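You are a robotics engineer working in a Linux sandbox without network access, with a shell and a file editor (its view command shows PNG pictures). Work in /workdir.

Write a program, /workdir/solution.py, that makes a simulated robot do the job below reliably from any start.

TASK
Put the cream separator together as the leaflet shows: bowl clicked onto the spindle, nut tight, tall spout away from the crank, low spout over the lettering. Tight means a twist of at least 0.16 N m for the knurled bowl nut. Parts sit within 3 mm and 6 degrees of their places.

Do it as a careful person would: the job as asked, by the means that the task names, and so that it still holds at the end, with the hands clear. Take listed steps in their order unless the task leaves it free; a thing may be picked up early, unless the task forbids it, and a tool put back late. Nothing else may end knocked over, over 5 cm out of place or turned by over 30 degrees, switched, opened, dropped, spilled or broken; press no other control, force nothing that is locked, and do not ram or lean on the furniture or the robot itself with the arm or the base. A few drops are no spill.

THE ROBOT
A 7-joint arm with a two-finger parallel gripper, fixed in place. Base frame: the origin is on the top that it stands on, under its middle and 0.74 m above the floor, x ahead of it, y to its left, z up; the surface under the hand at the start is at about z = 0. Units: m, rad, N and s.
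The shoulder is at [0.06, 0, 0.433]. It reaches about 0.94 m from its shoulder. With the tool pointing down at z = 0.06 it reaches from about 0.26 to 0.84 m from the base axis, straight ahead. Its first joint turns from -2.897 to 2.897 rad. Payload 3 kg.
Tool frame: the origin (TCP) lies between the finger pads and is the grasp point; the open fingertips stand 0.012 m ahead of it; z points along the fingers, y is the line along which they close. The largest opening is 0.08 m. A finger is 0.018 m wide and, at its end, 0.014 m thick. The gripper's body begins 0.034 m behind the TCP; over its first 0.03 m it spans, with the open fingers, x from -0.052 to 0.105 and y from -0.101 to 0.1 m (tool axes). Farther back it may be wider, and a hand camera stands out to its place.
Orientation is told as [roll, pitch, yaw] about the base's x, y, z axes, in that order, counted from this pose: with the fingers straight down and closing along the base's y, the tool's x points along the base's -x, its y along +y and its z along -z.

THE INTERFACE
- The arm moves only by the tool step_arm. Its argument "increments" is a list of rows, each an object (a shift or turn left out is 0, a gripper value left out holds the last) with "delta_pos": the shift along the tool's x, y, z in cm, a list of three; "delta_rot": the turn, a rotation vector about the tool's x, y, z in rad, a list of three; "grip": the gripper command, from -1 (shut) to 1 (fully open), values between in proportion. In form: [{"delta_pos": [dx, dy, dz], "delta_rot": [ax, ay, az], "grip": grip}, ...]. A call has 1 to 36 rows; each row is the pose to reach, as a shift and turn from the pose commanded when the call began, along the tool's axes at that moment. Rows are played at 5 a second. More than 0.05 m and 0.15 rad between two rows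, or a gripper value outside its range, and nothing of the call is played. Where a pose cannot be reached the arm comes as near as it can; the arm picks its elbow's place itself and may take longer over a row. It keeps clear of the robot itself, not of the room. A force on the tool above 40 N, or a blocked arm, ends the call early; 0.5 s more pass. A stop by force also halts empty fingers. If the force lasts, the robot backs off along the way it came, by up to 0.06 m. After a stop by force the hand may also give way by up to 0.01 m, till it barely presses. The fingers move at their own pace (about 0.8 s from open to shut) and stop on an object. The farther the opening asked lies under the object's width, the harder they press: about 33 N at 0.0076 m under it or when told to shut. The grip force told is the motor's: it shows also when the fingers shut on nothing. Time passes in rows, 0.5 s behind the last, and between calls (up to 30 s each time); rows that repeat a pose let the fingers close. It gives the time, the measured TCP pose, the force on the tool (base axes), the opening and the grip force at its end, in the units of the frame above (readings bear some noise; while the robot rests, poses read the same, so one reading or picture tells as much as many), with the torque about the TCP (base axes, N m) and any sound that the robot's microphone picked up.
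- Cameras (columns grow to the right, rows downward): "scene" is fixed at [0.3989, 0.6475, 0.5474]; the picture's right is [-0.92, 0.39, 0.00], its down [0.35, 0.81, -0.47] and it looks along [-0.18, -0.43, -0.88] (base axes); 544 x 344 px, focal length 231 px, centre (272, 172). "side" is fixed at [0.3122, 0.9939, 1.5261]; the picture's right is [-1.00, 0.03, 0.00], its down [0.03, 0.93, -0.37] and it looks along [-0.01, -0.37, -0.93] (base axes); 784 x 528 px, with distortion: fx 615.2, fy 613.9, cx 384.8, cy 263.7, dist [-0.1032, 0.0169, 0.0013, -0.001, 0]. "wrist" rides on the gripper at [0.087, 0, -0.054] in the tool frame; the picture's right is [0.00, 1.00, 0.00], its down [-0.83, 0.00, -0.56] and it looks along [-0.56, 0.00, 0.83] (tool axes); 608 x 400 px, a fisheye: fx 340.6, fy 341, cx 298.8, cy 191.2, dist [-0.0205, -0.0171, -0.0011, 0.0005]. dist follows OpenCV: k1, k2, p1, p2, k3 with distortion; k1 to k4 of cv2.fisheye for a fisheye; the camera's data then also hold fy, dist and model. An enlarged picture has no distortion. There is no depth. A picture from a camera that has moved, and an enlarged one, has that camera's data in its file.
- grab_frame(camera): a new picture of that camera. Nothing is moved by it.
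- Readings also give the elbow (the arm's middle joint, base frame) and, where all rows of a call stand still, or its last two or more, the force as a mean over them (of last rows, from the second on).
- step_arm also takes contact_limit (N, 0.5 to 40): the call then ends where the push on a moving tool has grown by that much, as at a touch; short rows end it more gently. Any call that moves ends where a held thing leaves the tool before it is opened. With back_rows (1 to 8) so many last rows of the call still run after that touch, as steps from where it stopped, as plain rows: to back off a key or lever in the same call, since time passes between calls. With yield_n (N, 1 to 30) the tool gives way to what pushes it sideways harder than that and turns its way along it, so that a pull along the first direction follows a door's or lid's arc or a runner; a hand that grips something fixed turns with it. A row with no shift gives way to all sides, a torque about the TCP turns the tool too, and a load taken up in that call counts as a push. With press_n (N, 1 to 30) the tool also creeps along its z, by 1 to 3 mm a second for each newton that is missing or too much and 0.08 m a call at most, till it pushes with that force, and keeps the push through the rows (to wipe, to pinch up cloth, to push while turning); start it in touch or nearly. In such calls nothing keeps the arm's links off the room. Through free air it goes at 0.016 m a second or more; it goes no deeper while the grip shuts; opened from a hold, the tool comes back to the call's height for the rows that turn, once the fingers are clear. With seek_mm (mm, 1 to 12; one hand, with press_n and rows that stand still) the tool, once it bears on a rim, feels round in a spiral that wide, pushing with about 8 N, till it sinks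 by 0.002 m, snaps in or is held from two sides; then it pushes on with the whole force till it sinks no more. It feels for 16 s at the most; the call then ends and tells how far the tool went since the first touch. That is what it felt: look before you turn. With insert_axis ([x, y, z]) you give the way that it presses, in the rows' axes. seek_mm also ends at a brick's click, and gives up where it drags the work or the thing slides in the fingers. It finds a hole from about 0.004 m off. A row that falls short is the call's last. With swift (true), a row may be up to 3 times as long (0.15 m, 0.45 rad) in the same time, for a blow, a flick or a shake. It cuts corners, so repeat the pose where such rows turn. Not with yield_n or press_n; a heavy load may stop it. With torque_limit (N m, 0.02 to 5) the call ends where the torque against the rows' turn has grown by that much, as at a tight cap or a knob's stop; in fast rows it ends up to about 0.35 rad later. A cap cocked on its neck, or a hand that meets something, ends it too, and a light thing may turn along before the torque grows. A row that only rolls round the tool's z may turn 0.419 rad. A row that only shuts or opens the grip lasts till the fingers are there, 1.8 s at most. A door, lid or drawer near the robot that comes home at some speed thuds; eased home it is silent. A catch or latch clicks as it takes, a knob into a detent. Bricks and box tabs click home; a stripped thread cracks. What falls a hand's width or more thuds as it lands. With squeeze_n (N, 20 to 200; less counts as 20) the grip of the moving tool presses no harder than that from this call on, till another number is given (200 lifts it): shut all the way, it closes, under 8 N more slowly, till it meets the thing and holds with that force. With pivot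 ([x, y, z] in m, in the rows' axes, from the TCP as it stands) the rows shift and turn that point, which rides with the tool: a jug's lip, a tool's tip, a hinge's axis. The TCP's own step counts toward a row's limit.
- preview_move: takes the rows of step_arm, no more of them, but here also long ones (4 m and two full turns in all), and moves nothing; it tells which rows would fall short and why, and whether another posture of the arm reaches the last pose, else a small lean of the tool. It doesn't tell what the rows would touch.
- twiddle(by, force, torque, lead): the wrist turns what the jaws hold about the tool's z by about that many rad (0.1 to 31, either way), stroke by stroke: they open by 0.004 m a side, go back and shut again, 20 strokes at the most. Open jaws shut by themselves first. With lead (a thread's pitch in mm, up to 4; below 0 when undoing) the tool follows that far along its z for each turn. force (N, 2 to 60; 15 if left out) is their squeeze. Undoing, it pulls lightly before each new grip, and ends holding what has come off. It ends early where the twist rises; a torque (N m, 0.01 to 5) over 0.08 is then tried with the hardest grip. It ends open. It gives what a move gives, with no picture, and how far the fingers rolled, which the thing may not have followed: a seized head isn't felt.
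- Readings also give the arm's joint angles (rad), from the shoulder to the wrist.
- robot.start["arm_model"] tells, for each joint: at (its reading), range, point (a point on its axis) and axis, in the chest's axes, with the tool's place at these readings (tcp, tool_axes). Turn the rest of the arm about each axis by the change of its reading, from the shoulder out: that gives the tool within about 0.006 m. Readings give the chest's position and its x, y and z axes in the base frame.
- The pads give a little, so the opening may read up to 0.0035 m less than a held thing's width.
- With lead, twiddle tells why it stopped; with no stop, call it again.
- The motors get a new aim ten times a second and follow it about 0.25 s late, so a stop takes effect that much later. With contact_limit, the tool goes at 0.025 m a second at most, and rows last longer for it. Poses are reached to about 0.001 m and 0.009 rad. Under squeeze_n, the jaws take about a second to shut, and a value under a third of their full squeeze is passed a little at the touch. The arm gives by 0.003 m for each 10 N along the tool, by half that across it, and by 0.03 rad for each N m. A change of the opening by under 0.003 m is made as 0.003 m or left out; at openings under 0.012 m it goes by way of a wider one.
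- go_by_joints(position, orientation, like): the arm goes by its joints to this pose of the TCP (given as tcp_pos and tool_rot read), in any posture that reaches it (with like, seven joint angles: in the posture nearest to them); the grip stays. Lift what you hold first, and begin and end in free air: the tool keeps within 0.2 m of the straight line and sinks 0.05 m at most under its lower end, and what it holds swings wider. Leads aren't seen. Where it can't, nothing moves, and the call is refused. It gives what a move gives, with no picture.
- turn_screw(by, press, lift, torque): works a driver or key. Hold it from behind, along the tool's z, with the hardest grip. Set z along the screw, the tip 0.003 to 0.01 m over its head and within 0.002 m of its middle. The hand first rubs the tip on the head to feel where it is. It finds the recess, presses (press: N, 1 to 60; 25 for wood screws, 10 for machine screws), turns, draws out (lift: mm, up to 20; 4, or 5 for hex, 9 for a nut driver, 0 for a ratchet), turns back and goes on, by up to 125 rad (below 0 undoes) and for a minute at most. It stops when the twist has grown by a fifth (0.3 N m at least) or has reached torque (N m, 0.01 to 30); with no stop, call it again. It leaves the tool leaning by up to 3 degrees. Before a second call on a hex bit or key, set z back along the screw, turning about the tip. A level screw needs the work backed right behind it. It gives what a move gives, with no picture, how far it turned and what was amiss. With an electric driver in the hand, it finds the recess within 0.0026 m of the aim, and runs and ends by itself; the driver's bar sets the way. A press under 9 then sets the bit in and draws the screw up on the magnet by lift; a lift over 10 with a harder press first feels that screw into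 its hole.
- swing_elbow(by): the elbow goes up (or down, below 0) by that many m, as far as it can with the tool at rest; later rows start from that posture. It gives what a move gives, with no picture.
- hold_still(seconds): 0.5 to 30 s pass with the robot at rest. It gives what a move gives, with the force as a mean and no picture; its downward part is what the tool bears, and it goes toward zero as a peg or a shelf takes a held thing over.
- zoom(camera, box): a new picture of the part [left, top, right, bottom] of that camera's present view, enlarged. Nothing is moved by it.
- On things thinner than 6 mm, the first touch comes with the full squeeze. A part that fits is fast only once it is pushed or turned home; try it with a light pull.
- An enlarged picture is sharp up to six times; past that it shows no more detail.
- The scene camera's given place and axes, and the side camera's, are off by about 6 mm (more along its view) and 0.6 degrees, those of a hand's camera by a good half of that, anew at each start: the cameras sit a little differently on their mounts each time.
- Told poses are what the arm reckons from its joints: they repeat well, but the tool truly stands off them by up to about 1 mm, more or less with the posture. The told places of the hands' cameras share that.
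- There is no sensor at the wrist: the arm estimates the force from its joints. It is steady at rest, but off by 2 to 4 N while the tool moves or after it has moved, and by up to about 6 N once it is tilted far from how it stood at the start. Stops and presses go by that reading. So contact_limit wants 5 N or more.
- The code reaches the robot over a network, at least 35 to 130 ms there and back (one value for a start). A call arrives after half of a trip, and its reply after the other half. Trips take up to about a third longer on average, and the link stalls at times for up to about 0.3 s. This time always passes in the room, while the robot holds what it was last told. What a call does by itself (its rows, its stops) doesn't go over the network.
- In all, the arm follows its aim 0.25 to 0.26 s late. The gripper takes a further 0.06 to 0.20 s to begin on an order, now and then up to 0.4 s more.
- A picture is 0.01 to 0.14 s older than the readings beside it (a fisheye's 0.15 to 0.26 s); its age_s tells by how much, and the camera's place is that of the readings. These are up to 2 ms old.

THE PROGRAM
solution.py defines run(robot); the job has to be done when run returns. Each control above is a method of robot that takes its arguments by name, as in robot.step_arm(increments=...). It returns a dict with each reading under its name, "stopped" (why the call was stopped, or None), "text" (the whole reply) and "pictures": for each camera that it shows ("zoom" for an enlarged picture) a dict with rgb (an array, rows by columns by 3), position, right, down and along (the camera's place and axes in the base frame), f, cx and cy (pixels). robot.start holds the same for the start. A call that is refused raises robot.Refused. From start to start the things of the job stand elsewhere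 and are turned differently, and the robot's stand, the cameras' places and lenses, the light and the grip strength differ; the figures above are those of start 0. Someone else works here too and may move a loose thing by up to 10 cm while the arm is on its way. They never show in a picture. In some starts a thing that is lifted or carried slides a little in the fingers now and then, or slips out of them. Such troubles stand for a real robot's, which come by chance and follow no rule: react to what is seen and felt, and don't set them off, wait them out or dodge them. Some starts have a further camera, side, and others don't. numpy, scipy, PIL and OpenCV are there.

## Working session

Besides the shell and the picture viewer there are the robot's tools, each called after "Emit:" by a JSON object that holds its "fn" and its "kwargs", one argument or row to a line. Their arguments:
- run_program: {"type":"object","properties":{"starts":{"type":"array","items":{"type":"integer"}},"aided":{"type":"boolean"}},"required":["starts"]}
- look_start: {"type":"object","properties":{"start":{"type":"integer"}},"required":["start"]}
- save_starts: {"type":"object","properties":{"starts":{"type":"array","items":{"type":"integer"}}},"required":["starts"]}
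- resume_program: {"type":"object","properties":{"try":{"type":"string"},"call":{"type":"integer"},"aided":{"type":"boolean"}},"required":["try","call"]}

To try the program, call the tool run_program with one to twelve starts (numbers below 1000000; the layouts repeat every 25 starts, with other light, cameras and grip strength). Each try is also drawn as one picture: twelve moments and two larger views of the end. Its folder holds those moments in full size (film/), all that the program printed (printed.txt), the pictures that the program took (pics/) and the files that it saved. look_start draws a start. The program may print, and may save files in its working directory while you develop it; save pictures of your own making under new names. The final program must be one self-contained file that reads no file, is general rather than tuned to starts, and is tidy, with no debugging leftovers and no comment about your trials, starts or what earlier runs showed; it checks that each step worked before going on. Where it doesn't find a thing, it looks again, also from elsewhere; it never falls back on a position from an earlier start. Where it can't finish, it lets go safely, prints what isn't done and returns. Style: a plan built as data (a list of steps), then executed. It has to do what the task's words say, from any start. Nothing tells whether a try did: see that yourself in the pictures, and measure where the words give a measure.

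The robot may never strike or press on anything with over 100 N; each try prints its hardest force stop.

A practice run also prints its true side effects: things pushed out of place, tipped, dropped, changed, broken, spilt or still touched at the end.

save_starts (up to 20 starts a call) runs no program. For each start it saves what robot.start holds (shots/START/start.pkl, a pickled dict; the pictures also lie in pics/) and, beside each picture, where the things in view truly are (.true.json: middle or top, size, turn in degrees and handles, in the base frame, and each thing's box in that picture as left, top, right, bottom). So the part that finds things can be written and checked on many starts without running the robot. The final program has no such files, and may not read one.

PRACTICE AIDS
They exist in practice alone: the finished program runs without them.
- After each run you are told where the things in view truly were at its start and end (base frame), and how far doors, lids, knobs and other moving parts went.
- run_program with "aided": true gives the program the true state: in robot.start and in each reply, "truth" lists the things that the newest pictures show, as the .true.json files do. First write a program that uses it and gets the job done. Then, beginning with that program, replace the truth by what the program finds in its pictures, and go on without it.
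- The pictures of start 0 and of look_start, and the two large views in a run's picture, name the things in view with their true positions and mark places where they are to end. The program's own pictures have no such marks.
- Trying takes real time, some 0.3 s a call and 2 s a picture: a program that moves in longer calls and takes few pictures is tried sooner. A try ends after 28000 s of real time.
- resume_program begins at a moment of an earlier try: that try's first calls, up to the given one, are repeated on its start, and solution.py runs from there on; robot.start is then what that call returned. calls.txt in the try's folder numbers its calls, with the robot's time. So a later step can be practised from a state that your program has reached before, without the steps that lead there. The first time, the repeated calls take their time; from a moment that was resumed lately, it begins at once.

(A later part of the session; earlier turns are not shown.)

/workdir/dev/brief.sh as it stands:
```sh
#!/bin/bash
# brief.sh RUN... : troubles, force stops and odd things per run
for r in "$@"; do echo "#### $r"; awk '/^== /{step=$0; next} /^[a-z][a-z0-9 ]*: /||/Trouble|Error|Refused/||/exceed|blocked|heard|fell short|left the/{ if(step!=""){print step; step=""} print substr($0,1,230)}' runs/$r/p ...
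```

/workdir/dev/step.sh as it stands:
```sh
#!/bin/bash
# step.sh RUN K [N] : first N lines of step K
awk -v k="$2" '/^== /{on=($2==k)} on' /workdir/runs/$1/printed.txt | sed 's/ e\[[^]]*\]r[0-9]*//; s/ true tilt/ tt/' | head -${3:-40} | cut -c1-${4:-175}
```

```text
truly, at the end (base frame, m): copper distributor middle [0.386, 0.18, 0.124], turned -171.0 degrees; skimming disc middle [0.385, 0.18, 0.184], turned 158.0 degrees; skimming disc middle [0.385, 0.18, 0.134], turned 159.0 degrees; skimming disc middle [0.385, 0.18, 0.154], turned 161.0 degrees; skimming disc middle [0.385, 0.18, 0.144], turned 114.0 degrees; skimming disc middle [0.385, 0.18, 0.164], turned 98.0 degrees; skimming disc middle [0.385, 0.18, 0.174], turned -7.0 degrees; brass top disc middle [0.385, 0.18, 0.194], turned 157.0 degrees; bowl hood middle [0.257, 0.096, 0.064], turned -99.0 degrees; tall milk spout middle [0.287, -0.175, 0.054], turned 105.0 degrees; low cream spout middle [0.434, -0.139, 0.031], turned -90.0 degrees; float chamber middle [0.41, 0.376, 0.03], turned 173.0 degrees; copper float middle [0.441, 0.589, 0.023], turned 80.0 degrees; milk tank middle [0.335, 0.535, 0.044], turned 90.0 degrees; tank stopper middle [0.252, 0.39, 0.015], turned 21.0 degrees; bowl bottom middle [0.385, 0.18, 0.169], turned -48.0 degrees
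.9 -1.2 0.0] g38.2/0 out of reach, approached as far as the arm can: row 1 (row 1: the arm would meet the robot's body; short by 0.007 m and 0.0 rad)
    #300 step1  t599.3 p[-81.5 126.6 160.5] e[-1.6 -2.1 -22.1]r0 j1.62,1.04 F[1.0 -1.5 -0.2] g70.3/0 
    #301 step9  t600.1 p[-81.5 126.6 160.5] e[-1.6 -2.1 -352.1]r0 j1.62,1.04 F[0.7 -1.4 -0.4] g70.3/0 out of reach, approached as far as the arm can: row 1 (row 1: the arm would meet the robot's body; short by 0.037 m and 0.0 rad)
-                                                                                                                                                                                                                                                                                                                                                                                                                                                                                                                                                                                                                                                                                                                                                                                                                                                                                                                                                                                                                                                                                                                                                                                                                                                                                                                                                                                                                                                                                                                                                                                                                                                                                                                                                                                                                                                                                                                                                                                            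                                                                                    done real 2998s

start 23: the program ran to its end; ended at 1054 s after 446 calls; force stops 0; side effects: none; picture: runs/031_start23/film.png
truly, at the start (base frame, m): copper distributor middle [0.758, 0.119, 0.012], turned -56.0 degrees; skimming disc middle [0.551, 0.276, 0.022], turned 135.0 degrees; skimming disc middle [0.51, 0.365, 0.022], turned -136.0 degrees; skimming disc middle [0.463, 0.419, 0.022], turned -133.0 degrees; skimming disc middle [0.361, 0.467, 0.022], turned 135.0 degrees; skimming disc middle [0.317, 0.569, 0.022], turned -159.0 degrees; skimming disc middle [0.245, 0.619, 0.022], turned 63.0 degrees; brass top disc middle [0.615, 0.212, 0.023], turned 135.0 degrees; bowl hood middle [0.352, 0.096, 0.064], turned 26.0 degrees; tall milk spout middle [0.469, -0.039, 0.054], turned -80.0 degrees; low cream spout middle [0.547, 0.138, 0.031], turned -45.0 degrees; float chamber middle [0.163, 0.459, 0.03], turned -19.0 degrees; copper float middle [0.012, 0.728, 0.013], turned -75.0 degrees; milk tank middle [0.033, 0.572, 0.044], turned 51.0 degrees; tank stopper middle [0.054, 0.385, 0.019], turned -134.0 degrees; bowl bottom middle [0.431, 0.24, 0.073], turned 135.0 degrees
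truly, at the end (base frame, m): copper distributor middle [0.286, 0.329, 0.124], turned -22.0 degrees; skimming disc middle [0.286, 0.329, 0.174], turned 147.0 degrees; skimming disc middle [0.287, 0.329, 0.184], turned -118.0 degrees; skimming disc middle [0.286, 0.329, 0.154], turned -129.0 degrees; skimming disc middle [0.287, 0.329, 0.144], turned 128.0 degrees; skimming disc middle [0.286, 0.329, 0.164], turned -171.0 degrees; skimming disc middle [0.286, 0.328, 0.134], turned 45.0 degrees; brass top disc middle [0.286, 0.329, 0.194], turned -172.0 degrees; bowl hood middle [0.286, 0.328, 0.166], turned 67.0 degrees; tall milk spout middle [0.307, 0.309, 0.172], turned -45.0 degrees; low cream spout middle [0.307, 0.349, 0.229], turned 45.0 degrees; float chamber middle [0.286, 0.328, 0.262], turned -60.0 degrees; copper float middle [0.286, 0.328, 0.265], turned -173.0 degrees; milk tank middle [0.285, 0.328, 0.307], turned 26.0 degrees; tank stopper middle [0.285, 0.328, 0.324], turned 4.0 degrees; bowl bottom middle [0.286, 0.329, 0.169], turned 165.0 degrees
2 step1  t1049.6 p[6.4 -2.7 355.2] e[0.0 0.0 0.0]r0 j0.10,-0.52 F[1.1 -0.3 0.7] g27.6/0 
    #443 step4  t1051.0 p[6.4 -2.3 410.5] e[-0.3 -0.3 0.3]r1 j0.12,-0.53 F[1.5 0.1 -2.0] g27.6/0 
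    #444 step1  t1052.1 p[6.5 -2.2 410.3] e[-0.4 -0.3 0.1]r0 j0.12,-0.53 F[1.6 0.2 -2.1] g70.1/0 
  seat STOPPER [1.5 2.4 274.4] tilt 1.1 yaw 148 s0.78 off [1.6 1.4 0.7]
The separator is together.
    #446 step2  t1054.2 p[6.4 -1.9 489.8] e[-0.3 -0.5 -0.1]r2 j0.13,-0.55 F[1.1 1.0 -0.8] g70.1/0 
-                                                                                                                                                                                                                                                                                                                                                                                                                                                                                                                                                                                                                                                                                                                                                                                                                                                                                                                                                                                                                                                                                                                                                                                                                                                                                                                                                                                                                                                                                                                                                                                                                                                                                                                                                                                                                                                                                                                                                                                                                                                                                done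 real 6355s

start 24: the program ran to its end; ended at 910 s after 413 calls; force stops 0; side effects: none; picture: runs/031_start24/film.png
truly, at the start (base frame, m): copper distributor middle [0.59, -0.417, 0.02], turned 119.0 degrees; skimming disc middle [0.585, -0.195, 0.022], turned 90.0 degrees; skimming disc middle [0.585, -0.105, 0.022], turned 90.0 degrees; skimming disc middle [0.604, -0.012, 0.022], turned -101.0 degrees; skimming disc middle [0.585, 0.075, 0.022], turned 90.0 degrees; skimming disc middle [0.585, 0.165, 0.022], turned 90.0 degrees; skimming disc middle [0.299, 0.14, 0.021], turned -15.0 degrees; brass top disc middle [0.585, -0.285, 0.023], turned 90.0 degrees; bowl hood middle [0.343, -0.21, 0.064], turned 1.0 degrees; tall milk spout middle [0.27, -0.359, 0.045], turned -63.0 degrees; low cream spout middle [0.484, -0.29, 0.031], turned -90.0 degrees; float chamber middle [0.466, 0.197, 0.03], turned 90.0 degrees; copper float middle [0.611, 0.435, 0.023], turned -150.0 degrees; milk tank middle [0.385, 0.385, 0.044], turned 90.0 degrees; tank stopper middle [0.345, 0.24, 0.05], turned 90.0 degrees; bowl bottom middle [0.475, -0.135, 0.073], turned 90.0 degrees
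truly, at the end (base frame, m): copper distributor middle [0.435, 0.03, 0.124], turned 147.0 degrees; skimming disc middle [0.435, 0.03, 0.144], turned 128.0 degrees; skimming disc middle [0.435, 0.03, 0.154], turned 110.0 degrees; skimming disc middle [0.435, 0.03, 0.134], turned -79.0 degrees; skimming disc middle [0.435, 0.03, 0.174], turned 77.0 degrees; skimming disc middle [0.435, 0.03, 0.164], turned 69.0 degrees; skimming disc middle [0.435, 0.03, 0.184], turned -144.0 degrees; brass top disc middle [0.435, 0.03, 0.194], turned 123.0 degrees; bowl hood middle [0.435, 0.03, 0.166], turned 51.0 degrees; tall milk spout middle [0.435, 0.0, 0.172], turned -90.0 degrees; low cream spout middle [0.465, 0.03, 0.229], turned 0.0 degrees; float chamber middle [0.435, 0.031, 0.262], turned 31.0 degrees; copper float middle [0.436, 0.03, 0.265], turned -127.0 degrees; milk tank middle [0.434, 0.03, 0.307], turned 55.0 degrees; tank stopper middle [0.434, 0.03, 0.324], turned 45.0 degrees; bowl bottom middle [0.435, 0.03, 0.169], turned 98.0 degrees
t905.7 p[-0.2 0.3 398.3] e[-2.7 -0.9 -18.1]r5 j0.29,-0.03 F[0.4 -0.4 0.7] g28.0/0 
    #410 step1  t906.5 p[0.6 -0.1 399.6] e[-2.4 -0.2 -18.0]r3 j0.30,-0.04 F[-0.5 -0.6 0.2] g28.0/0 
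    #411 step1  t907.6 p[-0.3 0.8 399.6] e[-3.3 -1.1 -18.0]r3 j0.30,-0.04 F[-1.1 -0.8 0.5] g70.3/0 
  seat STOPPER [-0.2 2.1 274.6] tilt 1.1 yaw -90 s0.81 off [0.1 1.5 0.9]
The separator is together.
    #413 step3  t909.7 p[-0.3 1.1 489.5] e[-2.9 -0.4 -18.1]r3 j0.27,-0.04 F[0.1 -1.6 -0.2] g70.3/0 
-                                                                                                                                                                                                                                                                                                                                                                                                                                                                                                                                                                                                                                                                                                                                                                                                                                                                                                                                                                                                                                                                                                                                                                                                                                                                                                                                                                                                                                                                                                                                                                                                                                                                                                                                                                                                                                                                                                                                                                                                                                                                                done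 real 6069s

start 64: the program ran to its end; ended at 1065 s after 449 calls; force stops 0; side effects: cs hood on the floor; picture: runs/031_start64/film.png
truly, at the start (base frame, m): copper distributor middle [0.668, 0.05, 0.012], turned 156.0 degrees; skimming disc middle [0.552, 0.276, 0.022], turned 135.0 degrees; skimming disc middle [0.488, 0.339, 0.022], turned 135.0 degrees; skimming disc middle [0.449, 0.418, 0.022], turned -43.0 degrees; skimming disc middle [0.361, 0.467, 0.022], turned 135.0 degrees; skimming disc middle [0.336, 0.541, 0.022], turned -136.0 degrees; skimming disc middle [0.223, 0.58, 0.022], turned -122.0 degrees; brass top disc middle [0.615, 0.212, 0.023], turned 135.0 degrees; bowl hood middle [0.285, 0.119, 0.061], turned -102.0 degrees; tall milk spout middle [0.463, -0.005, 0.054], turned -24.0 degrees; low cream spout middle [0.547, 0.138, 0.031], turned -45.0 degrees; float chamber middle [0.151, 0.502, 0.03], turned 140.0 degrees; copper float middle [0.069, 0.779, 0.013], turned -84.0 degrees; milk tank middle [0.0, 0.544, 0.044], turned 135.0 degrees; tank stopper middle [0.042, 0.425, 0.018], turned 161.0 degrees; bowl bottom middle [0.431, 0.24, 0.073], turned 135.0 degrees
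truly, at the end (base frame, m): copper distributor middle [0.286, 0.328, 0.124], turned -156.0 degrees; skimming disc middle [0.286, 0.329, 0.154], turned 172.0 degrees; skimming disc middle [0.286, 0.329, 0.164], turned -175.0 degrees; skimming disc middle [0.286, 0.329, 0.184], turned -34.0 degrees; skimming disc middle [0.286, 0.329, 0.144], turned 128.0 degrees; skimming disc middle [0.286, 0.329, 0.174], turned -143.0 degrees; skimming disc middle [0.286, 0.329, 0.134], turned -149.0 degrees; brass top disc middle [0.287, 0.329, 0.194], turned 142.0 degrees; bowl hood middle [-0.945, -0.165, -0.706], turned -138.0 degrees; tall milk spout middle [0.283, 0.541, 0.054], turned 69.0 degrees; low cream spout middle [0.547, 0.138, 0.031], turned -45.0 degrees; float chamber middle [0.151, 0.502, 0.03], turned 140.0 degrees; copper float middle [0.069, 0.779, 0.013], turned -84.0 degrees; milk tank middle [0.0, 0.544, 0.044], turned 135.0 degrees; tank stopper middle [0.04, 0.425, 0.018], turned 161.0 degrees; bowl bottom middle [0.286, 0.329, 0.169], turned 152.0 degrees
uch
    #446 step1  t1060.1 p[122.7 -164.3 85.2] e[-0.1 -1.0 0.1]r0 j0.38,-0.57 F[0.7 0.1 1.4] g8.6/0 
    #447 step4  t1061.4 p[122.5 -163.9 139.9] e[-0.2 -0.4 -0.3]r2 j0.45,-0.50 F[-1.1 -0.2 -0.6] g8.6/0 
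    #448 step1  t1062.8 p[122.4 -163.9 139.8] e[-0.1 -0.5 -0.4]r2 j0.45,-0.50 F[-1.1 0.0 -0.2] g69.8/0 
  park (96.8s): TALL_SPOUT [139.6 -120.1 0.7] tilt 0.1 yaw -67 s0.00
    #449 step9  t1065.1 p[123.4 -162.9 490.4] e[-1.6 -0.0 -0.0]r2 j0.70,-0.07 F[0.5 0.2 -0.3] g69.8/0 
-                                                                                                                                                                                                                                                                                                                                                                                                                                                                                                                                                                                                                                                                                                                                                                                                                                                                                                                                                                                                                                                                                                                                                                                                                                                                                                                                                                                                                                                                                                                                                                                                                                                                                                                                                                                                                                                                                                                                                                                                                                                                                done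 real 4565s

start 65: the program ran to its end; ended at 1065 s after 463 calls; force stops 0; side effects: none; picture: runs/031_start65/film.png
truly, at the start (base frame, m): copper distributor middle [0.479, -0.23, 0.018], turned 165.0 degrees; skimming disc middle [0.585, 0.005, 0.022], turned 90.0 degrees; skimming disc middle [0.62, 0.095, 0.022], turned -156.0 degrees; skimming disc middle [0.318, 0.155, 0.022], turned 25.0 degrees; skimming disc middle [0.612, 0.262, 0.022], turned 36.0 degrees; skimming disc middle [0.625, 0.363, 0.022], turned -144.0 degrees; skimming disc middle [0.585, 0.455, 0.022], turned 90.0 degrees; brass top disc middle [0.585, -0.085, 0.023], turned 90.0 degrees; bowl hood middle [0.314, -0.007, 0.064], turned -107.0 degrees; tall milk spout middle [0.313, -0.177, 0.054], turned -162.0 degrees; low cream spout middle [0.484, -0.09, 0.031], turned -90.0 degrees; float chamber middle [0.455, 0.39, 0.03], turned -132.0 degrees; copper float middle [0.611, 0.64, 0.023], turned 4.0 degrees; milk tank middle [0.45, 0.602, 0.044], turned -8.0 degrees; tank stopper middle [0.33, 0.368, 0.018], turned 97.0 degrees; bowl bottom middle [0.475, 0.065, 0.073], turned 90.0 degrees
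truly, at the end (base frame, m): copper distributor middle [0.435, 0.23, 0.124], turned -126.0 degrees; skimming disc middle [0.435, 0.229, 0.144], turned 117.0 degrees; skimming disc middle [0.435, 0.229, 0.184], turned -58.0 degrees; skimming disc middle [0.435, 0.229, 0.174], turned 76.0 degrees; skimming disc middle [0.435, 0.229, 0.154], turned 57.0 degrees; skimming disc middle [0.435, 0.229, 0.164], turned -156.0 degrees; skimming disc middle [0.435, 0.23, 0.134], turned 71.0 degrees; brass top disc middle [0.435, 0.229, 0.194], turned 143.0 degrees; bowl hood middle [0.435, 0.23, 0.166], turned -37.0 degrees; tall milk spout middle [0.435, 0.201, 0.172], turned -90.0 degrees; low cream spout middle [0.465, 0.23, 0.229], turned 0.0 degrees; float chamber middle [0.435, 0.23, 0.262], turned -137.0 degrees; copper float middle [0.435, 0.23, 0.265], turned 120.0 degrees; milk tank middle [0.435, 0.23, 0.307], turned -22.0 degrees; tank stopper middle [0.435, 0.23, 0.324], turned 169.0 degrees; bowl bottom middle [0.435, 0.23, 0.169], turned 125.0 degrees
tep1  t1060.0 p[-2.2 -0.5 352.3] e[1.2 0.0 3.8]r6 j-0.28,1.07 F[1.1 -0.6 0.9] g27.6/0 
    #460 step4  t1061.5 p[-2.2 -0.4 408.1] e[1.5 -0.3 1.3]r5 j-0.24,0.92 F[0.5 -2.2 -1.5] g27.6/0 
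    #461 step1  t1062.7 p[-2.2 -0.3 407.8] e[1.4 -0.3 1.0]r6 j-0.24,0.92 F[0.5 -2.0 -1.6] g70.1/0 
  seat STOPPER [-0.2 0.1 274.1] tilt 0.8 yaw -1 s0.76 off [-0.5 0.1 0.4]
The separator is together.
    #463 step3  t1064.8 p[-2.6 -0.1 489.7] e[1.7 -0.5 0.6]r7 j-0.21,0.78 F[2.4 -0.7 0.5] g70.1/0 
-                                                                                                                                                                                                                                                                                                                                                                                                                                                                                                                                                                                                                                                                                                                                                                                                                                                                                                                                                                                                                                                                                                                                                                                                                                                                                                                                                                                                                                                                                                                                                                                                                                                                                                                                                                                                                                                                                                                                                                                                                                                                                done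 real 6549s

start 68: the program ran to its end; ended at 1406 s after 586 calls; force stops 1, the hardest at 40 N; side effects: none; picture: runs/031_start68/film.png
truly, at the start (base frame, m): copper distributor middle [0.663, -0.037, 0.012], turned -1.0 degrees; skimming disc middle [0.552, 0.205, 0.022], turned 135.0 degrees; skimming disc middle [0.503, 0.287, 0.022], turned -146.0 degrees; skimming disc middle [0.45, 0.364, 0.022], turned -5.0 degrees; skimming disc middle [0.361, 0.396, 0.022], turned 135.0 degrees; skimming disc middle [0.318, 0.479, 0.022], turned -19.0 degrees; skimming disc middle [0.184, 0.588, 0.022], turned -24.0 degrees; brass top disc middle [0.615, 0.142, 0.023], turned 135.0 degrees; bowl hood middle [0.322, 0.088, 0.064], turned 79.0 degrees; tall milk spout middle [0.394, -0.08, 0.048], turned 173.0 degrees; low cream spout middle [0.547, 0.067, 0.031], turned -45.0 degrees; float chamber middle [0.152, 0.442, 0.03], turned 135.0 degrees; copper float middle [0.063, 0.651, 0.023], turned -12.0 degrees; milk tank middle [0.0, 0.474, 0.044], turned 135.0 degrees; tank stopper middle [0.094, 0.274, 0.016], turned -90.0 degrees; bowl bottom middle [0.41, 0.211, 0.04], turned 138.0 degrees
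truly, at the end (base frame, m): copper distributor middle [0.286, 0.258, 0.124], turned 41.0 degrees; skimming disc middle [0.286, 0.258, 0.184], turned -126.0 degrees; skimming disc middle [0.286, 0.259, 0.144], turned -130.0 degrees; skimming disc middle [0.286, 0.259, 0.154], turned -23.0 degrees; skimming disc middle [0.286, 0.258, 0.164], turned 121.0 degrees; skimming disc middle [0.286, 0.258, 0.134], turned -23.0 degrees; skimming disc middle [0.286, 0.258, 0.174], turned -67.0 degrees; brass top disc middle [0.286, 0.258, 0.194], turned -143.0 degrees; bowl hood middle [0.286, 0.259, 0.166], turned 177.0 degrees; tall milk spout middle [0.307, 0.238, 0.172], turned -45.0 degrees; low cream spout middle [0.307, 0.279, 0.229], turned 45.0 degrees; float chamber middle [0.287, 0.259, 0.262], turned 99.0 degrees; copper float middle [0.287, 0.259, 0.265], turned 7.0 degrees; milk tank middle [0.286, 0.259, 0.307], turned 84.0 degrees; tank stopper middle [0.286, 0.259, 0.324], turned 110.0 degrees; bowl bottom middle [0.286, 0.258, 0.169], turned -52.0 degrees
 step1  t1400.9 p[-4.3 -0.2 350.2] e[0.0 -0.1 -0.1]r0 j0.05,0.81 F[2.0 0.2 -0.6] g27.4/0 
    #583 step4  t1402.3 p[-4.4 -0.4 405.1] e[0.2 0.0 -0.1]r2 j0.04,0.77 F[1.4 -0.1 -3.6] g27.4/0 
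    #584 step1  t1403.4 p[-4.5 -0.4 405.1] e[0.3 0.0 -0.1]r0 j0.04,0.77 F[1.7 -0.2 -3.5] g69.9/0 
  seat STOPPER [-0.4 -0.1 274.9] tilt 0.5 yaw -3 s0.77 off [-0.7 0.3 1.2]
The separator is together.
    #586 step3  t1405.5 p[-5.3 0.1 491.1] e[0.3 -1.0 0.8]r4 j0.01,0.72 F[2.8 0.3 -2.0] g69.9/0 
-                                                                                                                                                                                                                                                                                                                                                                                                                                                                                                                                                                                                                                                                                                                                                                                                                                                                                                                                                                                                                                                                                                                                                                                                                                                                                                                                                                                                                                                                                                                                                                                                                                                                                                                                                                                                                                                                                                                                                                                                                                                                                done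 real 7788s

start 69: the program ran to its end; ended at 579 s after 166 calls; force stops 0; side effects: none; picture: runs/031_start69/film.png
truly, at the start (base frame, m): copper distributor middle [0.598, 0.02, 0.012], turned 25.0 degrees; skimming disc middle [0.445, 0.241, 0.022], turned 135.0 degrees; skimming disc middle [0.397, 0.322, 0.022], turned -92.0 degrees; skimming disc middle [0.327, 0.39, 0.022], turned -125.0 degrees; skimming disc middle [0.254, 0.431, 0.022], turned 135.0 degrees; skimming disc middle [0.042, 0.337, 0.022], turned 41.0 degrees; skimming disc middle [0.115, 0.588, 0.022], turned -165.0 degrees; brass top disc middle [0.509, 0.177, 0.023], turned 135.0 degrees; bowl hood middle [0.231, 0.067, 0.064], turned 164.0 degrees; tall milk spout middle [0.299, -0.078, 0.046], turned -159.0 degrees; low cream spout middle [0.441, 0.102, 0.031], turned -45.0 degrees; float chamber middle [0.11, 0.431, 0.03], turned 47.0 degrees; copper float middle [-0.02, 0.748, 0.013], turned -109.0 degrees; milk tank middle [-0.106, 0.509, 0.044], turned 135.0 degrees; tank stopper middle [-0.047, 0.313, 0.04], turned 28.0 degrees; bowl bottom middle [0.325, 0.205, 0.073], turned 135.0 degrees
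truly, at the end (base frame, m): copper distributor middle [-0.226, 0.354, 0.016], turned -127.0 degrees; skimming disc middle [0.445, 0.241, 0.022], turned 135.0 degrees; skimming disc middle [0.397, 0.322, 0.022], turned -92.0 degrees; skimming disc middle [0.327, 0.39, 0.022], turned -125.0 degrees; skimming disc middle [0.254, 0.431, 0.022], turned 135.0 degrees; skimming disc middle [0.042, 0.337, 0.022], turned 41.0 degrees; skimming disc middle [0.115, 0.588, 0.022], turned -165.0 degrees; brass top disc middle [0.509, 0.177, 0.023], turned 135.0 degrees; bowl hood middle [0.231, 0.067, 0.064], turned 164.0 degrees; tall milk spout middle [0.299, -0.078, 0.046], turned -159.0 degrees; low cream spout middle [0.441, 0.102, 0.031], turned -45.0 degrees; float chamber middle [0.11, 0.431, 0.03], turned 47.0 degrees; copper float middle [-0.02, 0.748, 0.013], turned -109.0 degrees; milk tank middle [-0.046, 0.576, 0.044], turned 119.0 degrees; tank stopper middle [-0.047, 0.313, 0.04], turned 28.0 degrees; bowl bottom middle [0.18, 0.293, 0.169], turned 126.0 degrees
0.4]r5 j0.53,-0.37 F[0.0 1.0 0.4] g69.6/0 
    #165 step1  t574.8 p[336.5 244.7 82.6] e[0.4 -0.2 0.5]r5 j0.53,-0.37 F[-0.2 1.0 0.4] g69.6/0 
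distributor: there is no clear way for the arm
Stopped: the distributor would not go on. Not done: distributor, disc 1, disc 2, disc 3, disc 4, disc 5, disc 6, top disc, hood, nut, tall spout, low spout, float chamber, float, tank, stopper.
    #166 step11  t578.5 p[335.9 245.7 490.0] e[0.3 -0.3 0.3]r2 j1.89,-0.45 F[-1.2 1.1 -0.7] g69.6/0 
-                                                                                                                                                                                                                                                                                                                                                                                                                                                                                                                                                                                                                                                                                                                                                                                                                                                                                                                                                                                                                                                                                                                                                                                                                                                                                                                                                                                                                                                                                                                                                                                                                                                                                                                                                                                                                                                                                                                                                                                                                                                                                done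 real 2490s

start 51: the program ran to its end; ended at 1320 s after 507 calls; force stops 0; side effects: none; picture: runs/031_start51/film.png
truly, at the start (base frame, m): copper distributor middle [0.544, -0.058, 0.018], turned -113.0 degrees; skimming disc middle [0.481, 0.205, 0.022], turned 135.0 degrees; skimming disc middle [0.4, 0.27, 0.022], turned -127.0 degrees; skimming disc middle [0.368, 0.348, 0.022], turned -53.0 degrees; skimming disc middle [0.047, 0.269, 0.022], turned -111.0 degrees; skimming disc middle [0.285, 0.443, 0.022], turned 142.0 degrees; skimming disc middle [0.163, 0.523, 0.022], turned 135.0 degrees; brass top disc middle [0.544, 0.142, 0.023], turned 135.0 degrees; bowl hood middle [0.224, -0.012, 0.034], turned 138.0 degrees; tall milk spout middle [0.403, -0.126, 0.052], turned 110.0 degrees; low cream spout middle [0.476, 0.067, 0.031], turned -45.0 degrees; float chamber middle [0.1, 0.378, 0.03], turned 137.0 degrees; copper float middle [0.011, 0.711, 0.013], turned 119.0 degrees; milk tank middle [-0.071, 0.474, 0.044], turned 135.0 degrees; tank stopper middle [-0.013, 0.319, 0.018], turned 48.0 degrees; bowl bottom middle [0.361, 0.17, 0.073], turned 135.0 degrees
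truly, at the end (base frame, m): copper distributor middle [0.215, 0.258, 0.124], turned -145.0 degrees; skimming disc middle [0.216, 0.258, 0.144], turned 130.0 degrees; skimming disc middle [0.215, 0.258, 0.164], turned -95.0 degrees; skimming disc middle [0.215, 0.258, 0.134], turned -50.0 degrees; skimming disc middle [0.215, 0.258, 0.184], turned -96.0 degrees; skimming disc middle [0.216, 0.258, 0.174], turned 71.0 degrees; skimming disc middle [0.215, 0.258, 0.154], turned 54.0 degrees; brass top disc middle [0.215, 0.258, 0.194], turned 131.0 degrees; bowl hood middle [0.216, 0.258, 0.166], turned 9.0 degrees; tall milk spout middle [0.236, 0.237, 0.172], turned -45.0 degrees; low cream spout middle [0.236, 0.279, 0.229], turned 45.0 degrees; float chamber middle [0.215, 0.258, 0.262], turned 48.0 degrees; copper float middle [0.216, 0.258, 0.265], turned 31.0 degrees; milk tank middle [0.215, 0.258, 0.307], turned 90.0 degrees; tank stopper middle [0.215, 0.259, 0.324], turned -123.0 degrees; bowl bottom middle [0.216, 0.258, 0.169], turned 127.0 degrees
3 step1  t1314.8 p[-3.8 -3.5 351.8] e[0.0 0.0 0.0]r0 j0.09,0.71 F[1.9 -1.2 0.5] g31.1/0 
    #504 step4  t1316.2 p[-3.9 -3.7 406.8] e[0.2 0.1 0.0]r2 j0.07,0.69 F[1.6 -0.4 -2.4] g31.1/0 
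    #505 step1  t1317.5 p[-3.9 -3.6 407.0] e[0.1 -0.0 0.2]r0 j0.07,0.69 F[1.8 -0.6 -2.1] g70.2/0 
  seat STOPPER [-0.3 0.1 274.5] tilt 0.6 yaw 0 s0.73 off [-0.8 -0.2 0.8]
The separator is together.
    #507 step3  t1319.7 p[-4.0 -3.1 490.5] e[-0.2 -0.3 0.5]r1 j0.03,0.68 F[1.1 -0.6 -2.6] g70.2/0 
-                                                                                                                                                                                                                                                                                                                                                                                                                                                                                                                                                                                                                                                                                                                                                                                                                                                                                                                                                                                                                                                                                                                                                                                                                                                                                                                                                                                                                                                                                                                                                                                                                                                                                                                                                                                                                                                                                                                                                                                                                                                                                done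 real 7712s

start 58: the program ran to its end; ended at 1366 s after 571 calls; force stops 0; side effects: none; picture: runs/031_start58/film.png
truly, at the start (base frame, m): copper distributor middle [0.62, 0.124, 0.022], turned -88.0 degrees; skimming disc middle [0.445, 0.24, 0.022], turned 135.0 degrees; skimming disc middle [0.415, 0.315, 0.022], turned 36.0 degrees; skimming disc middle [0.318, 0.368, 0.022], turned 135.0 degrees; skimming disc middle [0.272, 0.438, 0.022], turned 10.0 degrees; skimming disc middle [0.21, 0.504, 0.022], turned 74.0 degrees; skimming disc middle [0.136, 0.578, 0.022], turned -65.0 degrees; brass top disc middle [0.509, 0.177, 0.023], turned 135.0 degrees; bowl hood middle [0.244, 0.104, 0.064], turned 160.0 degrees; tall milk spout middle [0.376, -0.102, 0.052], turned -27.0 degrees; low cream spout middle [0.441, 0.102, 0.031], turned -45.0 degrees; float chamber middle [0.055, 0.387, 0.03], turned 121.0 degrees; copper float middle [0.001, 0.731, 0.023], turned 130.0 degrees; milk tank middle [-0.043, 0.521, 0.044], turned 4.0 degrees; tank stopper middle [-0.12, 0.336, 0.009], turned 18.0 degrees; bowl bottom middle [0.306, 0.18, 0.033], turned -78.0 degrees
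truly, at the end (base frame, m): copper distributor middle [0.18, 0.293, 0.124], turned -78.0 degrees; skimming disc middle [0.18, 0.294, 0.134], turned 173.0 degrees; skimming disc middle [0.18, 0.294, 0.144], turned 36.0 degrees; skimming disc middle [0.18, 0.294, 0.174], turned 151.0 degrees; skimming disc middle [0.18, 0.294, 0.154], turned 50.0 degrees; skimming disc middle [0.18, 0.294, 0.184], turned 68.0 degrees; skimming disc middle [0.18, 0.293, 0.164], turned -114.0 degrees; brass top disc middle [0.18, 0.294, 0.194], turned 172.0 degrees; bowl hood middle [0.18, 0.293, 0.166], turned -154.0 degrees; tall milk spout middle [0.201, 0.273, 0.172], turned -45.0 degrees; low cream spout middle [0.201, 0.314, 0.229], turned 45.0 degrees; float chamber middle [0.18, 0.293, 0.262], turned 62.0 degrees; copper float middle [0.18, 0.292, 0.265], turned 104.0 degrees; milk tank middle [0.181, 0.292, 0.307], turned -49.0 degrees; tank stopper middle [0.181, 0.292, 0.324], turned -175.0 degrees; bowl bottom middle [0.18, 0.294, 0.169], turned -41.0 degrees
#567 step1  t1361.9 p[5.0 -3.4 352.0] e[0.0 0.0 0.0]r0 j0.13,-0.34 F[-0.7 1.2 2.3] g27.5/0 
    #568 step4  t1363.2 p[4.6 -3.2 407.3] e[0.1 -0.5 0.3]r0 j0.14,-0.34 F[-0.6 2.8 1.6] g27.5/0 
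    #569 step1  t1364.4 p[4.7 -3.2 407.0] e[0.1 -0.4 0.0]r0 j0.14,-0.34 F[-0.7 2.8 1.6] g69.4/0 
  seat STOPPER [0.1 0.7 274.8] tilt 0.8 yaw 145 s0.82 off [0.5 0.4 1.1]
The separator is together.
    #571 step3  t1366.5 p[5.0 -3.1 491.3] e[-0.2 -0.1 0.5]r4 j0.16,-0.36 F[-0.2 0.6 1.8] g69.4/0 
-                                                                                                                                                                                                                                                                                                                                                                                                                                                                                                                                                                                                                                                                                                                                                                                                                                                                                                                                                                                                                                                                                                                                                                                                                                                                                                                                                                                                                                                                                                                                                                                                                                                                                                                                                                                                                                                                                                                                                                                                                                                                                done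 real 7966s

start 56: the program ran to its end; ended at 1167 s after 475 calls; force stops 1, the hardest at 40 N; side effects: none; picture: runs/031_start56/film.png
truly, at the start (base frame, m): copper distributor middle [0.503, -0.276, 0.018], turned -123.0 degrees; skimming disc middle [0.535, -0.045, 0.022], turned 90.0 degrees; skimming disc middle [0.535, 0.045, 0.022], turned 90.0 degrees; skimming disc middle [0.535, 0.135, 0.022], turned 90.0 degrees; skimming disc middle [0.506, 0.232, 0.022], turned 81.0 degrees; skimming disc middle [0.535, 0.315, 0.022], turned 90.0 degrees; skimming disc middle [0.562, 0.473, 0.022], turned -144.0 degrees; brass top disc middle [0.535, -0.135, 0.023], turned 90.0 degrees; bowl hood middle [0.285, 0.05, 0.064], turned 165.0 degrees; tall milk spout middle [0.284, -0.158, 0.054], turned -106.0 degrees; low cream spout middle [0.434, -0.139, 0.031], turned -90.0 degrees; float chamber middle [0.43, 0.39, 0.03], turned 16.0 degrees; copper float middle [0.401, 0.646, 0.013], turned -111.0 degrees; milk tank middle [0.335, 0.535, 0.044], turned 90.0 degrees; tank stopper middle [0.219, 0.355, 0.009], turned 5.0 degrees; bowl bottom middle [0.41, 0.024, 0.033], turned 0.0 degrees
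truly, at the end (base frame, m): copper distributor middle [0.385, 0.18, 0.124], turned -64.0 degrees; skimming disc middle [0.385, 0.18, 0.174], turned 117.0 degrees; skimming disc middle [0.385, 0.18, 0.184], turned -177.0 degrees; skimming disc middle [0.385, 0.18, 0.154], turned 142.0 degrees; skimming disc middle [0.385, 0.18, 0.134], turned 6.0 degrees; skimming disc middle [0.385, 0.18, 0.164], turned 96.0 degrees; skimming disc middle [0.385, 0.18, 0.144], turned -178.0 degrees; brass top disc middle [0.385, 0.18, 0.194], turned 168.0 degrees; bowl hood middle [0.385, 0.18, 0.166], turned -45.0 degrees; tall milk spout middle [0.386, 0.151, 0.172], turned -90.0 degrees; low cream spout middle [0.414, 0.18, 0.229], turned 0.0 degrees; float chamber middle [0.385, 0.18, 0.262], turned -4.0 degrees; copper float middle [0.384, 0.18, 0.265], turned -173.0 degrees; milk tank middle [0.385, 0.18, 0.307], turned 19.0 degrees; tank stopper middle [0.385, 0.18, 0.324], turned -101.0 degrees; bowl bottom middle [0.385, 0.18, 0.169], turned -67.0 degrees
71 step1  t1162.0 p[-4.8 0.1 346.4] e[-0.1 0.0 0.0]r0 j0.05,1.32 F[3.0 -1.7 0.3] g27.7/0 
    #472 step4  t1163.4 p[-4.5 -0.2 400.8] e[0.3 0.3 -0.6]r2 j0.04,1.24 F[2.0 0.4 -3.7] g27.7/0 
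    #473 step1  t1165.1 p[-4.5 -0.2 400.9] e[0.3 0.3 -0.5]r0 j0.04,1.24 F[2.0 0.3 -3.6] g69.8/0 
  seat STOPPER [-0.6 -0.2 273.8] tilt 0.4 yaw -0 s0.71 off [-0.4 -0.2 0.1]
The separator is together.
    #475 step3  t1167.2 p[-5.1 0.2 490.9] e[-0.3 -0.4 0.2]r4 j0.01,1.14 F[2.8 0.7 -2.1] g69.8/0 
-                                                                                                                                                                                                                                                                                                                                                                                                                                                                                                                                                                                                                                                                                                                                                                                                                                                                                                                                                                                                                                                                                                                                                                                                                                                                                                                                                                                                                                                                                                                                                                                                                                                                                                                                                                                                                                                                                                                                                                                                                                                                                done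 real 7159s
```

```bash
cd /workdir; dev/brief.sh 031_start22 031_start64 031_start69 | cut -c1-200 | head -120
```

```text
#### 031_start22
== 0 bowl bottom after call 40 real 625s
    #89 step4  t214.8 p[-148.3 -22.6 70.6] e[0.0 0.0 0.0]r0 j-0.02,0.18 F[2.0 -1.2 -0.7] g0.0/30 stopped in row 4: the held thing left the tool
bowl bottom: it slipped out of the fingers
    #109 step7 {'contact_limit': 22} t253.6 p[-1.9 -1.2 136.6] e[0.0 0.0 0.0]r0 j0.34,1.26 F[3.1 -1.4 -3.9] g15.5/40 heard: snap stopped in row 4: touch
== 9 hood after call 283 real 2800s
     17 hood: there is no clear way for the arm
#### 031_start64
== 0 bowl bottom after call 40 real 709s
    #55 step7 {'contact_limit': 30} t127.9 p[0.2 0.8 197.5] e[0.0 0.0 0.0]r0 j0.27,-0.04 F[-2.1 -1.7 -0.8] g16.0/41 heard: snap stopped in row 5: touch
== 9 hood after call 204 real 2247s
    #217 go_b0  t430.2 p[-105.2 82.9 305.8] e[1.8 -77.3 -8.9]r368 j0.09,-0.09 F[-0.3 -1.6 -0.4] g21.8/0 heard: thud stopped: the held thing left the tool
hood: it slipped out of the fingers
    #218 step1  t431.0 p[-105.6 83.7 336.1] e[1.6 -81.2 -8.5]r378 j0.09,-0.08 F[-0.5 -0.2 -2.0] g0.0/32 heard: thud, thud
hood: it is not to be seen on the table
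hood: it is not on its seat
hood: it is not to be seen on the table
hood: it is not on its seat
hood: it is not to be seen on the table
hood: it is not on its seat
      3 hood: things are not where they were
hood: it is not to be seen on the table
hood: it is not on its seat
hood: things are not where they were
#### 031_start69
== 0 bowl bottom after call 43 real 598s
bowl bottom: things are not where they were
    #65 step8 {'contact_limit': 14} t150.6 p[0.5 0.1 198.2] e[0.0 0.0 0.0]r0 j0.10,-0.24 F[-3.1 -2.0 -1.5] g15.9/42 heard: snap stopped in row 4: touch
== 1 distributor after call 69 real 886s
    #81 step18  t184.5 p[-450.7 -121.8 126.5] e[0.0 0.0 0.0]r0 j0.05,-0.29 F[0.2 1.2 -0.3] g0.0/32 stopped in row 4: the held thing left the tool
distributor: it slipped out of the fingers
      7 distributor: there is no clear way for the arm
distributor: the fingers did not close on it as they should
      3 distributor: there is no clear way for the arm
```

```bash
cd /workdir; dev/brief.sh 031_start20 031_start21 031_start23 031_start24 031_start65 031_start68 031_start51 031_start58 031_start56 | cut -c1-170 | head -120
```

```text
#### 031_start20
== 0 bowl bottom after call 40 real 585s
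    #55 step7 {'contact_limit': 22} t127.5 p[-0.2 0.6 197.2] e[0.0 0.0 0.0]r0 j0.33,-0.04 F[-0.9 -1.3 -1.1] g15.9/41 heard: snap stopped in row 4: touch
#### 031_start21
== 0 bowl bottom after call 40 real 661s
bowl bottom: there was no room for the hand round it
    #211 step8 {'contact_limit': 14} t455.1 p[-2.3 0.3 136.2] e[0.0 0.0 0.0]r0 j-0.10,1.18 F[-0.3 -2.4 1.4] g15.7/42 heard: snap stopped in row 4: touch
== 3 disc 2 after call 259 real 2694s
disc 2: it does not go down
== 8 top disc after call 386 real 3899s
    #396 step18  t769.6 p[-275.4 -148.5 189.1] e[0.0 0.0 0.0]r0 j-0.16,0.14 F[1.5 -1.5 -1.9] g0.0/32 heard: thud stopped in row 5: the held thing left the tool
top disc: it slipped out of the fingers
== 9 hood after call 418 real 4208s
hood: there is no clear way for the arm
#### 031_start23
== 0 bowl bottom after call 40 real 452s
    #55 step7 {'contact_limit': 22} t127.3 p[-0.4 -0.0 198.0] e[0.0 0.0 0.0]r0 j0.12,0.00 F[0.7 -2.6 -2.5] g15.8/29 heard: snap stopped in row 4: touch
#### 031_start24
== 0 bowl bottom after call 40 real 474s
    #56 step7 {'contact_limit': 30} t128.3 p[0.0 0.1 197.9] e[0.0 0.0 0.0]r0 j0.44,-0.00 F[-1.2 0.0 0.5] g15.8/44 heard: snap stopped in row 5: touch
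#### 031_start65
== 0 bowl bottom after call 40 real 566s
    #56 step8 {'contact_limit': 14} t123.5 p[-0.5 -0.4 198.0] e[0.0 0.0 0.0]r0 j-0.03,0.00 F[-3.3 -2.3 -0.2] g15.8/39 heard: snap stopped in row 5: touch
#### 031_start68
== 0 bowl bottom after call 45 real 640s
    #78 step8 {'contact_limit': 14} t194.4 p[-1.5 0.1 136.7] e[0.0 0.0 0.0]r0 j0.02,1.15 F[1.3 0.4 -2.9] g15.4/42 heard: snap stopped in row 4: touch
== 2 disc 1 after call 102 real 1429s
disc 1: things are not where they were
== 6 disc 5 after call 191 real 2251s
    #202 go_b0  t460.1 p[-55.5 -70.0 260.4] e[24.8 1.1 -4.8]r38 j0.04,0.01 F[1.8 -2.2 -0.4] g0.0/32 heard: thud stopped: the held thing left the tool
disc 5: it slipped out of the fingers
disc 5: it is not on its seat
== 9 hood after call 281 real 2867s
    #290 step4  t611.2 p[-145.5 93.6 153.6] e[0.0 0.0 0.0]r0 j0.03,-0.04 F[1.7 -1.0 -0.8] g0.0/22 stopped in row 4: the held thing left the tool
hood: it slipped out of the fingers
== 16 stopper after call 479 real 6806s
stopper: the fingers did not close on it as they should
#### 031_start51
== 0 bowl bottom after call 40 real 608s
    #56 step7 {'contact_limit': 22} t135.6 p[0.3 -0.4 198.3] e[0.0 0.0 0.0]r0 j0.09,0.01 F[0.1 -1.1 -2.9] g16.1/34 heard: snap stopped in row 4: touch
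#### 031_start58
== 0 bowl bottom after call 43 real 664s
    #92 step7 {'contact_limit': 22} t217.3 p[-0.2 -0.7 138.2] e[0.0 0.0 0.0]r0 j0.13,1.15 F[-1.2 1.8 0.4] g15.4/39 heard: snap stopped in row 4: touch
== 16 stopper after call 416 real 6449s
    #457 go_b0  t1057.7 p[182.9 -68.2 411.8] e[0.3 -0.3 -0.4]r7 j0.05,0.06 F[-0.3 0.8 0.0] g0.0/30 heard: thud, thud, thud stopped: the held thing left the tool
stopper: it slipped out of the fingers
    #458 step1  t1058.5 p[182.7 -68.5 441.9] e[0.6 -0.3 -0.3]r7 j0.05,0.06 F[0.3 0.5 0.8] g0.0/30 heard: thud
    #513 go_b0  t1227.7 p[346.6 104.6 157.1] e[0.2 -0.3 0.8]r1 j0.28,-1.23 F[-3.2 1.5 -0.7] g0.0/28 stopped: the held thing left the tool
stopper: it slipped out of the fingers
#### 031_start56
== 0 bowl bottom after call 40 real 654s
    #56 step8 {'contact_limit': 14} t135.8 p[-1.8 -0.8 157.5] e[0.0 0.0 0.0]r0 j0.18,1.30 F[3.1 0.7 -2.4] g15.5/37 heard: snap stopped in row 4: touch
== 4 disc 3 after call 121 real 1637s
disc 3: it does not go down
== 9 hood after call 237 real 2734s
hood: there is no clear way for the arm
```

```bash
cd /workdir; dev/step.sh 031_start22 9 40 260; echo; dev/step.sh 031_start64 9 40 220
```

```text
== 9 hood after call 283 real 2800s
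  any_grasp (5.3s): HOOD grip 0 z113 open 48 lean 15 tool tilt 15
    #284 step1  t564.0 p[-0.3 -0.6 258.0] j0.06,0.03 F[1.1 0.2 0.7] g47.5/0 
    #285 go_b0  t565.9 p[-39.3 26.6 239.1] j-0.56,-0.41 F[1.4 0.4 0.7] g47.5/0 
    #286 go_b0  t567.4 p[-65.8 77.8 191.9] j-1.07,-0.76 F[1.4 -0.3 0.6] g47.5/0 
    #288 step2  t571.5 p[-83.5 127.3 153.1] j1.68,1.02 F[1.5 -1.8 -1.2] g47.5/0 
  inspect@289: HOOD [-83.4 127.8 0.9] tilt 0.1 yaw -92 s0.81 moved [1.2 1.0 0.8]
    #290 step3  t573.3 p[-81.3 125.9 135.7] j1.88,1.07 F[0.5 -1.3 0.8] g47.5/0 
    #291 step1 {'contact_limit': 6} t574.7 p[-81.2 125.9 113.1] j2.14,1.21 F[0.4 -2.1 0.5] g47.5/0 
    #292 step1 {'squeeze_n': 200.0} t575.9 p[-81.1 126.0 113.0] j2.14,1.21 F[0.3 -1.8 0.5] g29.3/40 
    #293 step4  t577.2 p[-81.4 126.2 153.1] j1.67,0.99 F[0.5 -1.0 -2.5] g29.3/40 
  in_hand@294: HOOD [-84.3 127.3 41.0] tilt 0.6 yaw -93 s0.83 moved [-0.4 -0.9 0.5]
hood: there is no clear way for the arm
hood: there is no clear way for the arm
hood: there is no clear way for the arm
hood: there is no clear way for the arm
hood: there is no clear way for the arm
hood: there is no clear way for the arm
hood: there is no clear way for the arm
hood: there is no clear way for the arm
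hood: there is no clear way for the arm
hood: there is no clear way for the arm
hood: there is no clear way for the arm
hood: there is no clear way for the arm
hood: there is no clear way for the arm
hood: there is no clear way for the arm
hood: there is no clear way for the arm
hood: there is no clear way for the arm
hood: there is no clear way for the arm
Stopped: the hood would not go on. Not done: hood, nut, tall spout, low spout, float chamber, float, tank, stopper.
On withdrawing: there is no clear way for the arm
On withdrawing: there is no clear way for the arm
    #295 step2 {'contact_limit': 6} t594.4 p[-80.8 126.1 113.0] j2.15,1.19 F[0.6 -1.5 0.2] g29.3/40 stopped in row 2: touch
    #296 step1  t595.3 p[-80.8 126.1 112.9] j2.15,1.19 F[0.8 -1.9 0.0] g38.2/0 
    #297 step4  t596.7 p[-81.5 126.7 160.5] j1.62,1.04 F[0.5 -1.3 -0.4] g38.2/0 out of reach, approached as far as the arm can: row 4 (row 4: the arm would meet the robot's body; short by 0.007 m and 0.0 rad)
    #298 step1  t597.4 p[-81.5 126.6 160.6] j1.62,1.04 F[0.7 -1.5 -0.3] g38.2/0 out of reach, approached as far as the arm can: row 1 (row 1: the arm would meet the robot's body; short by 0.007 m and 0.0 rad)
    #299 step1  t598.2 p[-81.5 126.6 160.6] j1.62,1.04 F[0.9 -1.2 0.0] g38.2/0 out of reach, approached as far as the arm can: row 1 (row 1: the arm would meet the robot's body; short by 0.007 m and 0.0 rad)
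    #300 step1  t599.3 p[-81.5 126.6 160.5] j1.62,1.04 F[1.0 -1.5 -0.2] g70.3/0 
    #301 step9  t600.1 p[-81.5 126.6 160.5] j1.62,1.04 F[0.7 -1.4 -0.4] g70.3/0 out of reach, approached as far as the arm can: row 1 (row 1: the arm would meet the robot's body; short by 0.037 m and 0.0 rad)
-                                                                                                                                                                                                                                                                   

== 9 hood after call 204 real 2247s
  any_grasp (3.9s): HOOD grip 1 z74 open 80 lean 45 tool tilt 30
    #205 step1  t414.3 p[0.2 0.1 257.7] j0.38,0.12 F[-1.0 0.6 -0.8] g79.7/0 
    #206 step9  t416.7 p[-149.5 149.6 149.7] j0.13,0.02 F[0.0 -0.8 -0.4] g79.7/0 
    #207 step1  t417.5 p[-150.0 149.9 151.1] j0.13,0.00 F[-0.3 -0.9 -1.1] g79.7/0 
  inspect@208: HOOD [-147.0 135.1 -0.7] tilt 15.5 yaw 93 s0.86 moved [-0.4 0.7 0.4]
    #209 step6  t420.0 p[-148.5 150.0 94.2] j0.11,-0.04 F[-0.9 0.0 0.2] g79.7/0 
    #210 step1 {'contact_limit': 6} t421.5 p[-148.6 149.9 71.8] j0.10,-0.06 F[-2.0 -1.3 0.4] g79.7/0 
    #211 step1 {'squeeze_n': 200.0} t423.1 p[-148.6 150.1 71.7] j0.10,-0.06 F[-2.0 -1.2 0.8] g67.5/41 
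    #212 step4  t424.5 p[-148.1 149.8 111.5] j0.13,-0.02 F[0.1 -0.3 -3.1] g67.5/42 
  in_hand@213: HOOD [-146.9 134.8 39.2] tilt 15.7 yaw 91 s0.78 moved [-0.1 -0.4 0.2]
    #214 go_b0  t426.8 p[-148.0 149.7 186.5] j0.15,0.04 F[-0.9 -0.1 -2.1] g67.5/41 
    #215 go_b0  t428.0 p[-148.4 149.5 261.2] j0.15,0.07 F[-0.6 -0.8 -4.0] g67.5/42 
    #216 go_b0  t428.8 p[-148.3 150.3 286.1] j0.14,0.07 F[-0.6 -1.3 -3.4] g67.5/41 
    #217 go_b0  t430.2 p[-105.2 82.9 305.8] j0.09,-0.09 F[-0.3 -1.6 -0.4] g21.8/0 heard: thud stopped: the held thing left the tool
hood: it slipped out of the fingers
    #218 step1  t431.0 p[-105.6 83.7 336.1] j0.09,-0.08 F[-0.5 -0.2 -2.0] g0.0/32 heard: thud, thud
    #219 step1  t432.4 p[-105.8 83.7 336.2] j0.09,-0.08 F[-0.5 0.0 -1.5] g80.0/0 
    #220 step4  t433.7 p[-109.3 56.9 367.6] j0.07,0.02 F[-0.8 -0.1 -1.3] g80.0/0 
    #222 step5  t437.9 p[-173.1 61.1 432.2] j-0.12,0.13 F[0.2 0.0 -0.9] g80.0/0 
    #224 step9  t440.8 p[-44.0 47.5 431.5] j0.28,-0.10 F[-0.5 -1.0 -1.4] g80.0/0 
  rummage (38.0s): []
  look_round (88.0s): 
    #226 step1  t464.0 p[-43.9 47.3 432.0] j0.28,-0.10 F[0.0 -1.0 -1.4] g80.0/0 
    #227 step18  t468.2 p[331.5 -19.0 405.1] j0.61,-0.13 F[-0.5 -0.5 -1.0] g80.0/0 
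    #228 step2  t469.2 p[376.8 -4.3 396.1] j0.64,-0.18 F[1.7 -0.5 -0.2] g80.0/0 
    #230 step7  t471.6 p[267.9 -66.0 381.1] j0.55,-0.16 F[-0.6 -1.4 -1.5] g80.0/0 
    #232 step6  t474.6 p[97.6 -86.2 376.9] j0.42,-0.06 F[0.5 0.0 -0.2] g80.0/0 
    #234 step9  t477.5 p[-88.7 -87.2 377.1] j0.24,-0.02 F[-1.6 -0.7 -1.2] g80.0/0 
    #236 step7  t480.0 p[-274.6 -86.0 377.1] j0.07,-0.01 F[-0.8 -0.8 -1.0] g80.0/0 
    #238 step7  t482.6 p[-408.1 -20.8 390.5] j-0.07,0.01 F[-0.3 1.4 0.0] g80.0/0 
  survey (129.9s): 
     LEAFLET [408.2 217.6 -12.8] tilt 0.7 yaw -6 s0.54
     TANK [354.6 50.1 0.0] tilt 0.0 yaw -127 s0.65
     CHAMBER [217.6 -26.6 0.0] tilt 0.0 yaw -131 s0.83
     LOW_SPOUT [-289.5 -49.1 0.5] tilt 0.6 yaw 180 s0.83
     TALL_SPOUT [-333.6 123.4 0.0] tilt 1.0 yaw -159 s0.80
     FLOAT [471.8 -164.2 -10.0] tilt 0.0 yaw -111 s0.59
     HOLDER [209.8 90.6 0.0] tilt 0.0 yaw -90 s0.77
     NUT [309.6 -149.7 0.0] tilt 0.0 yaw -135 s0.78
```

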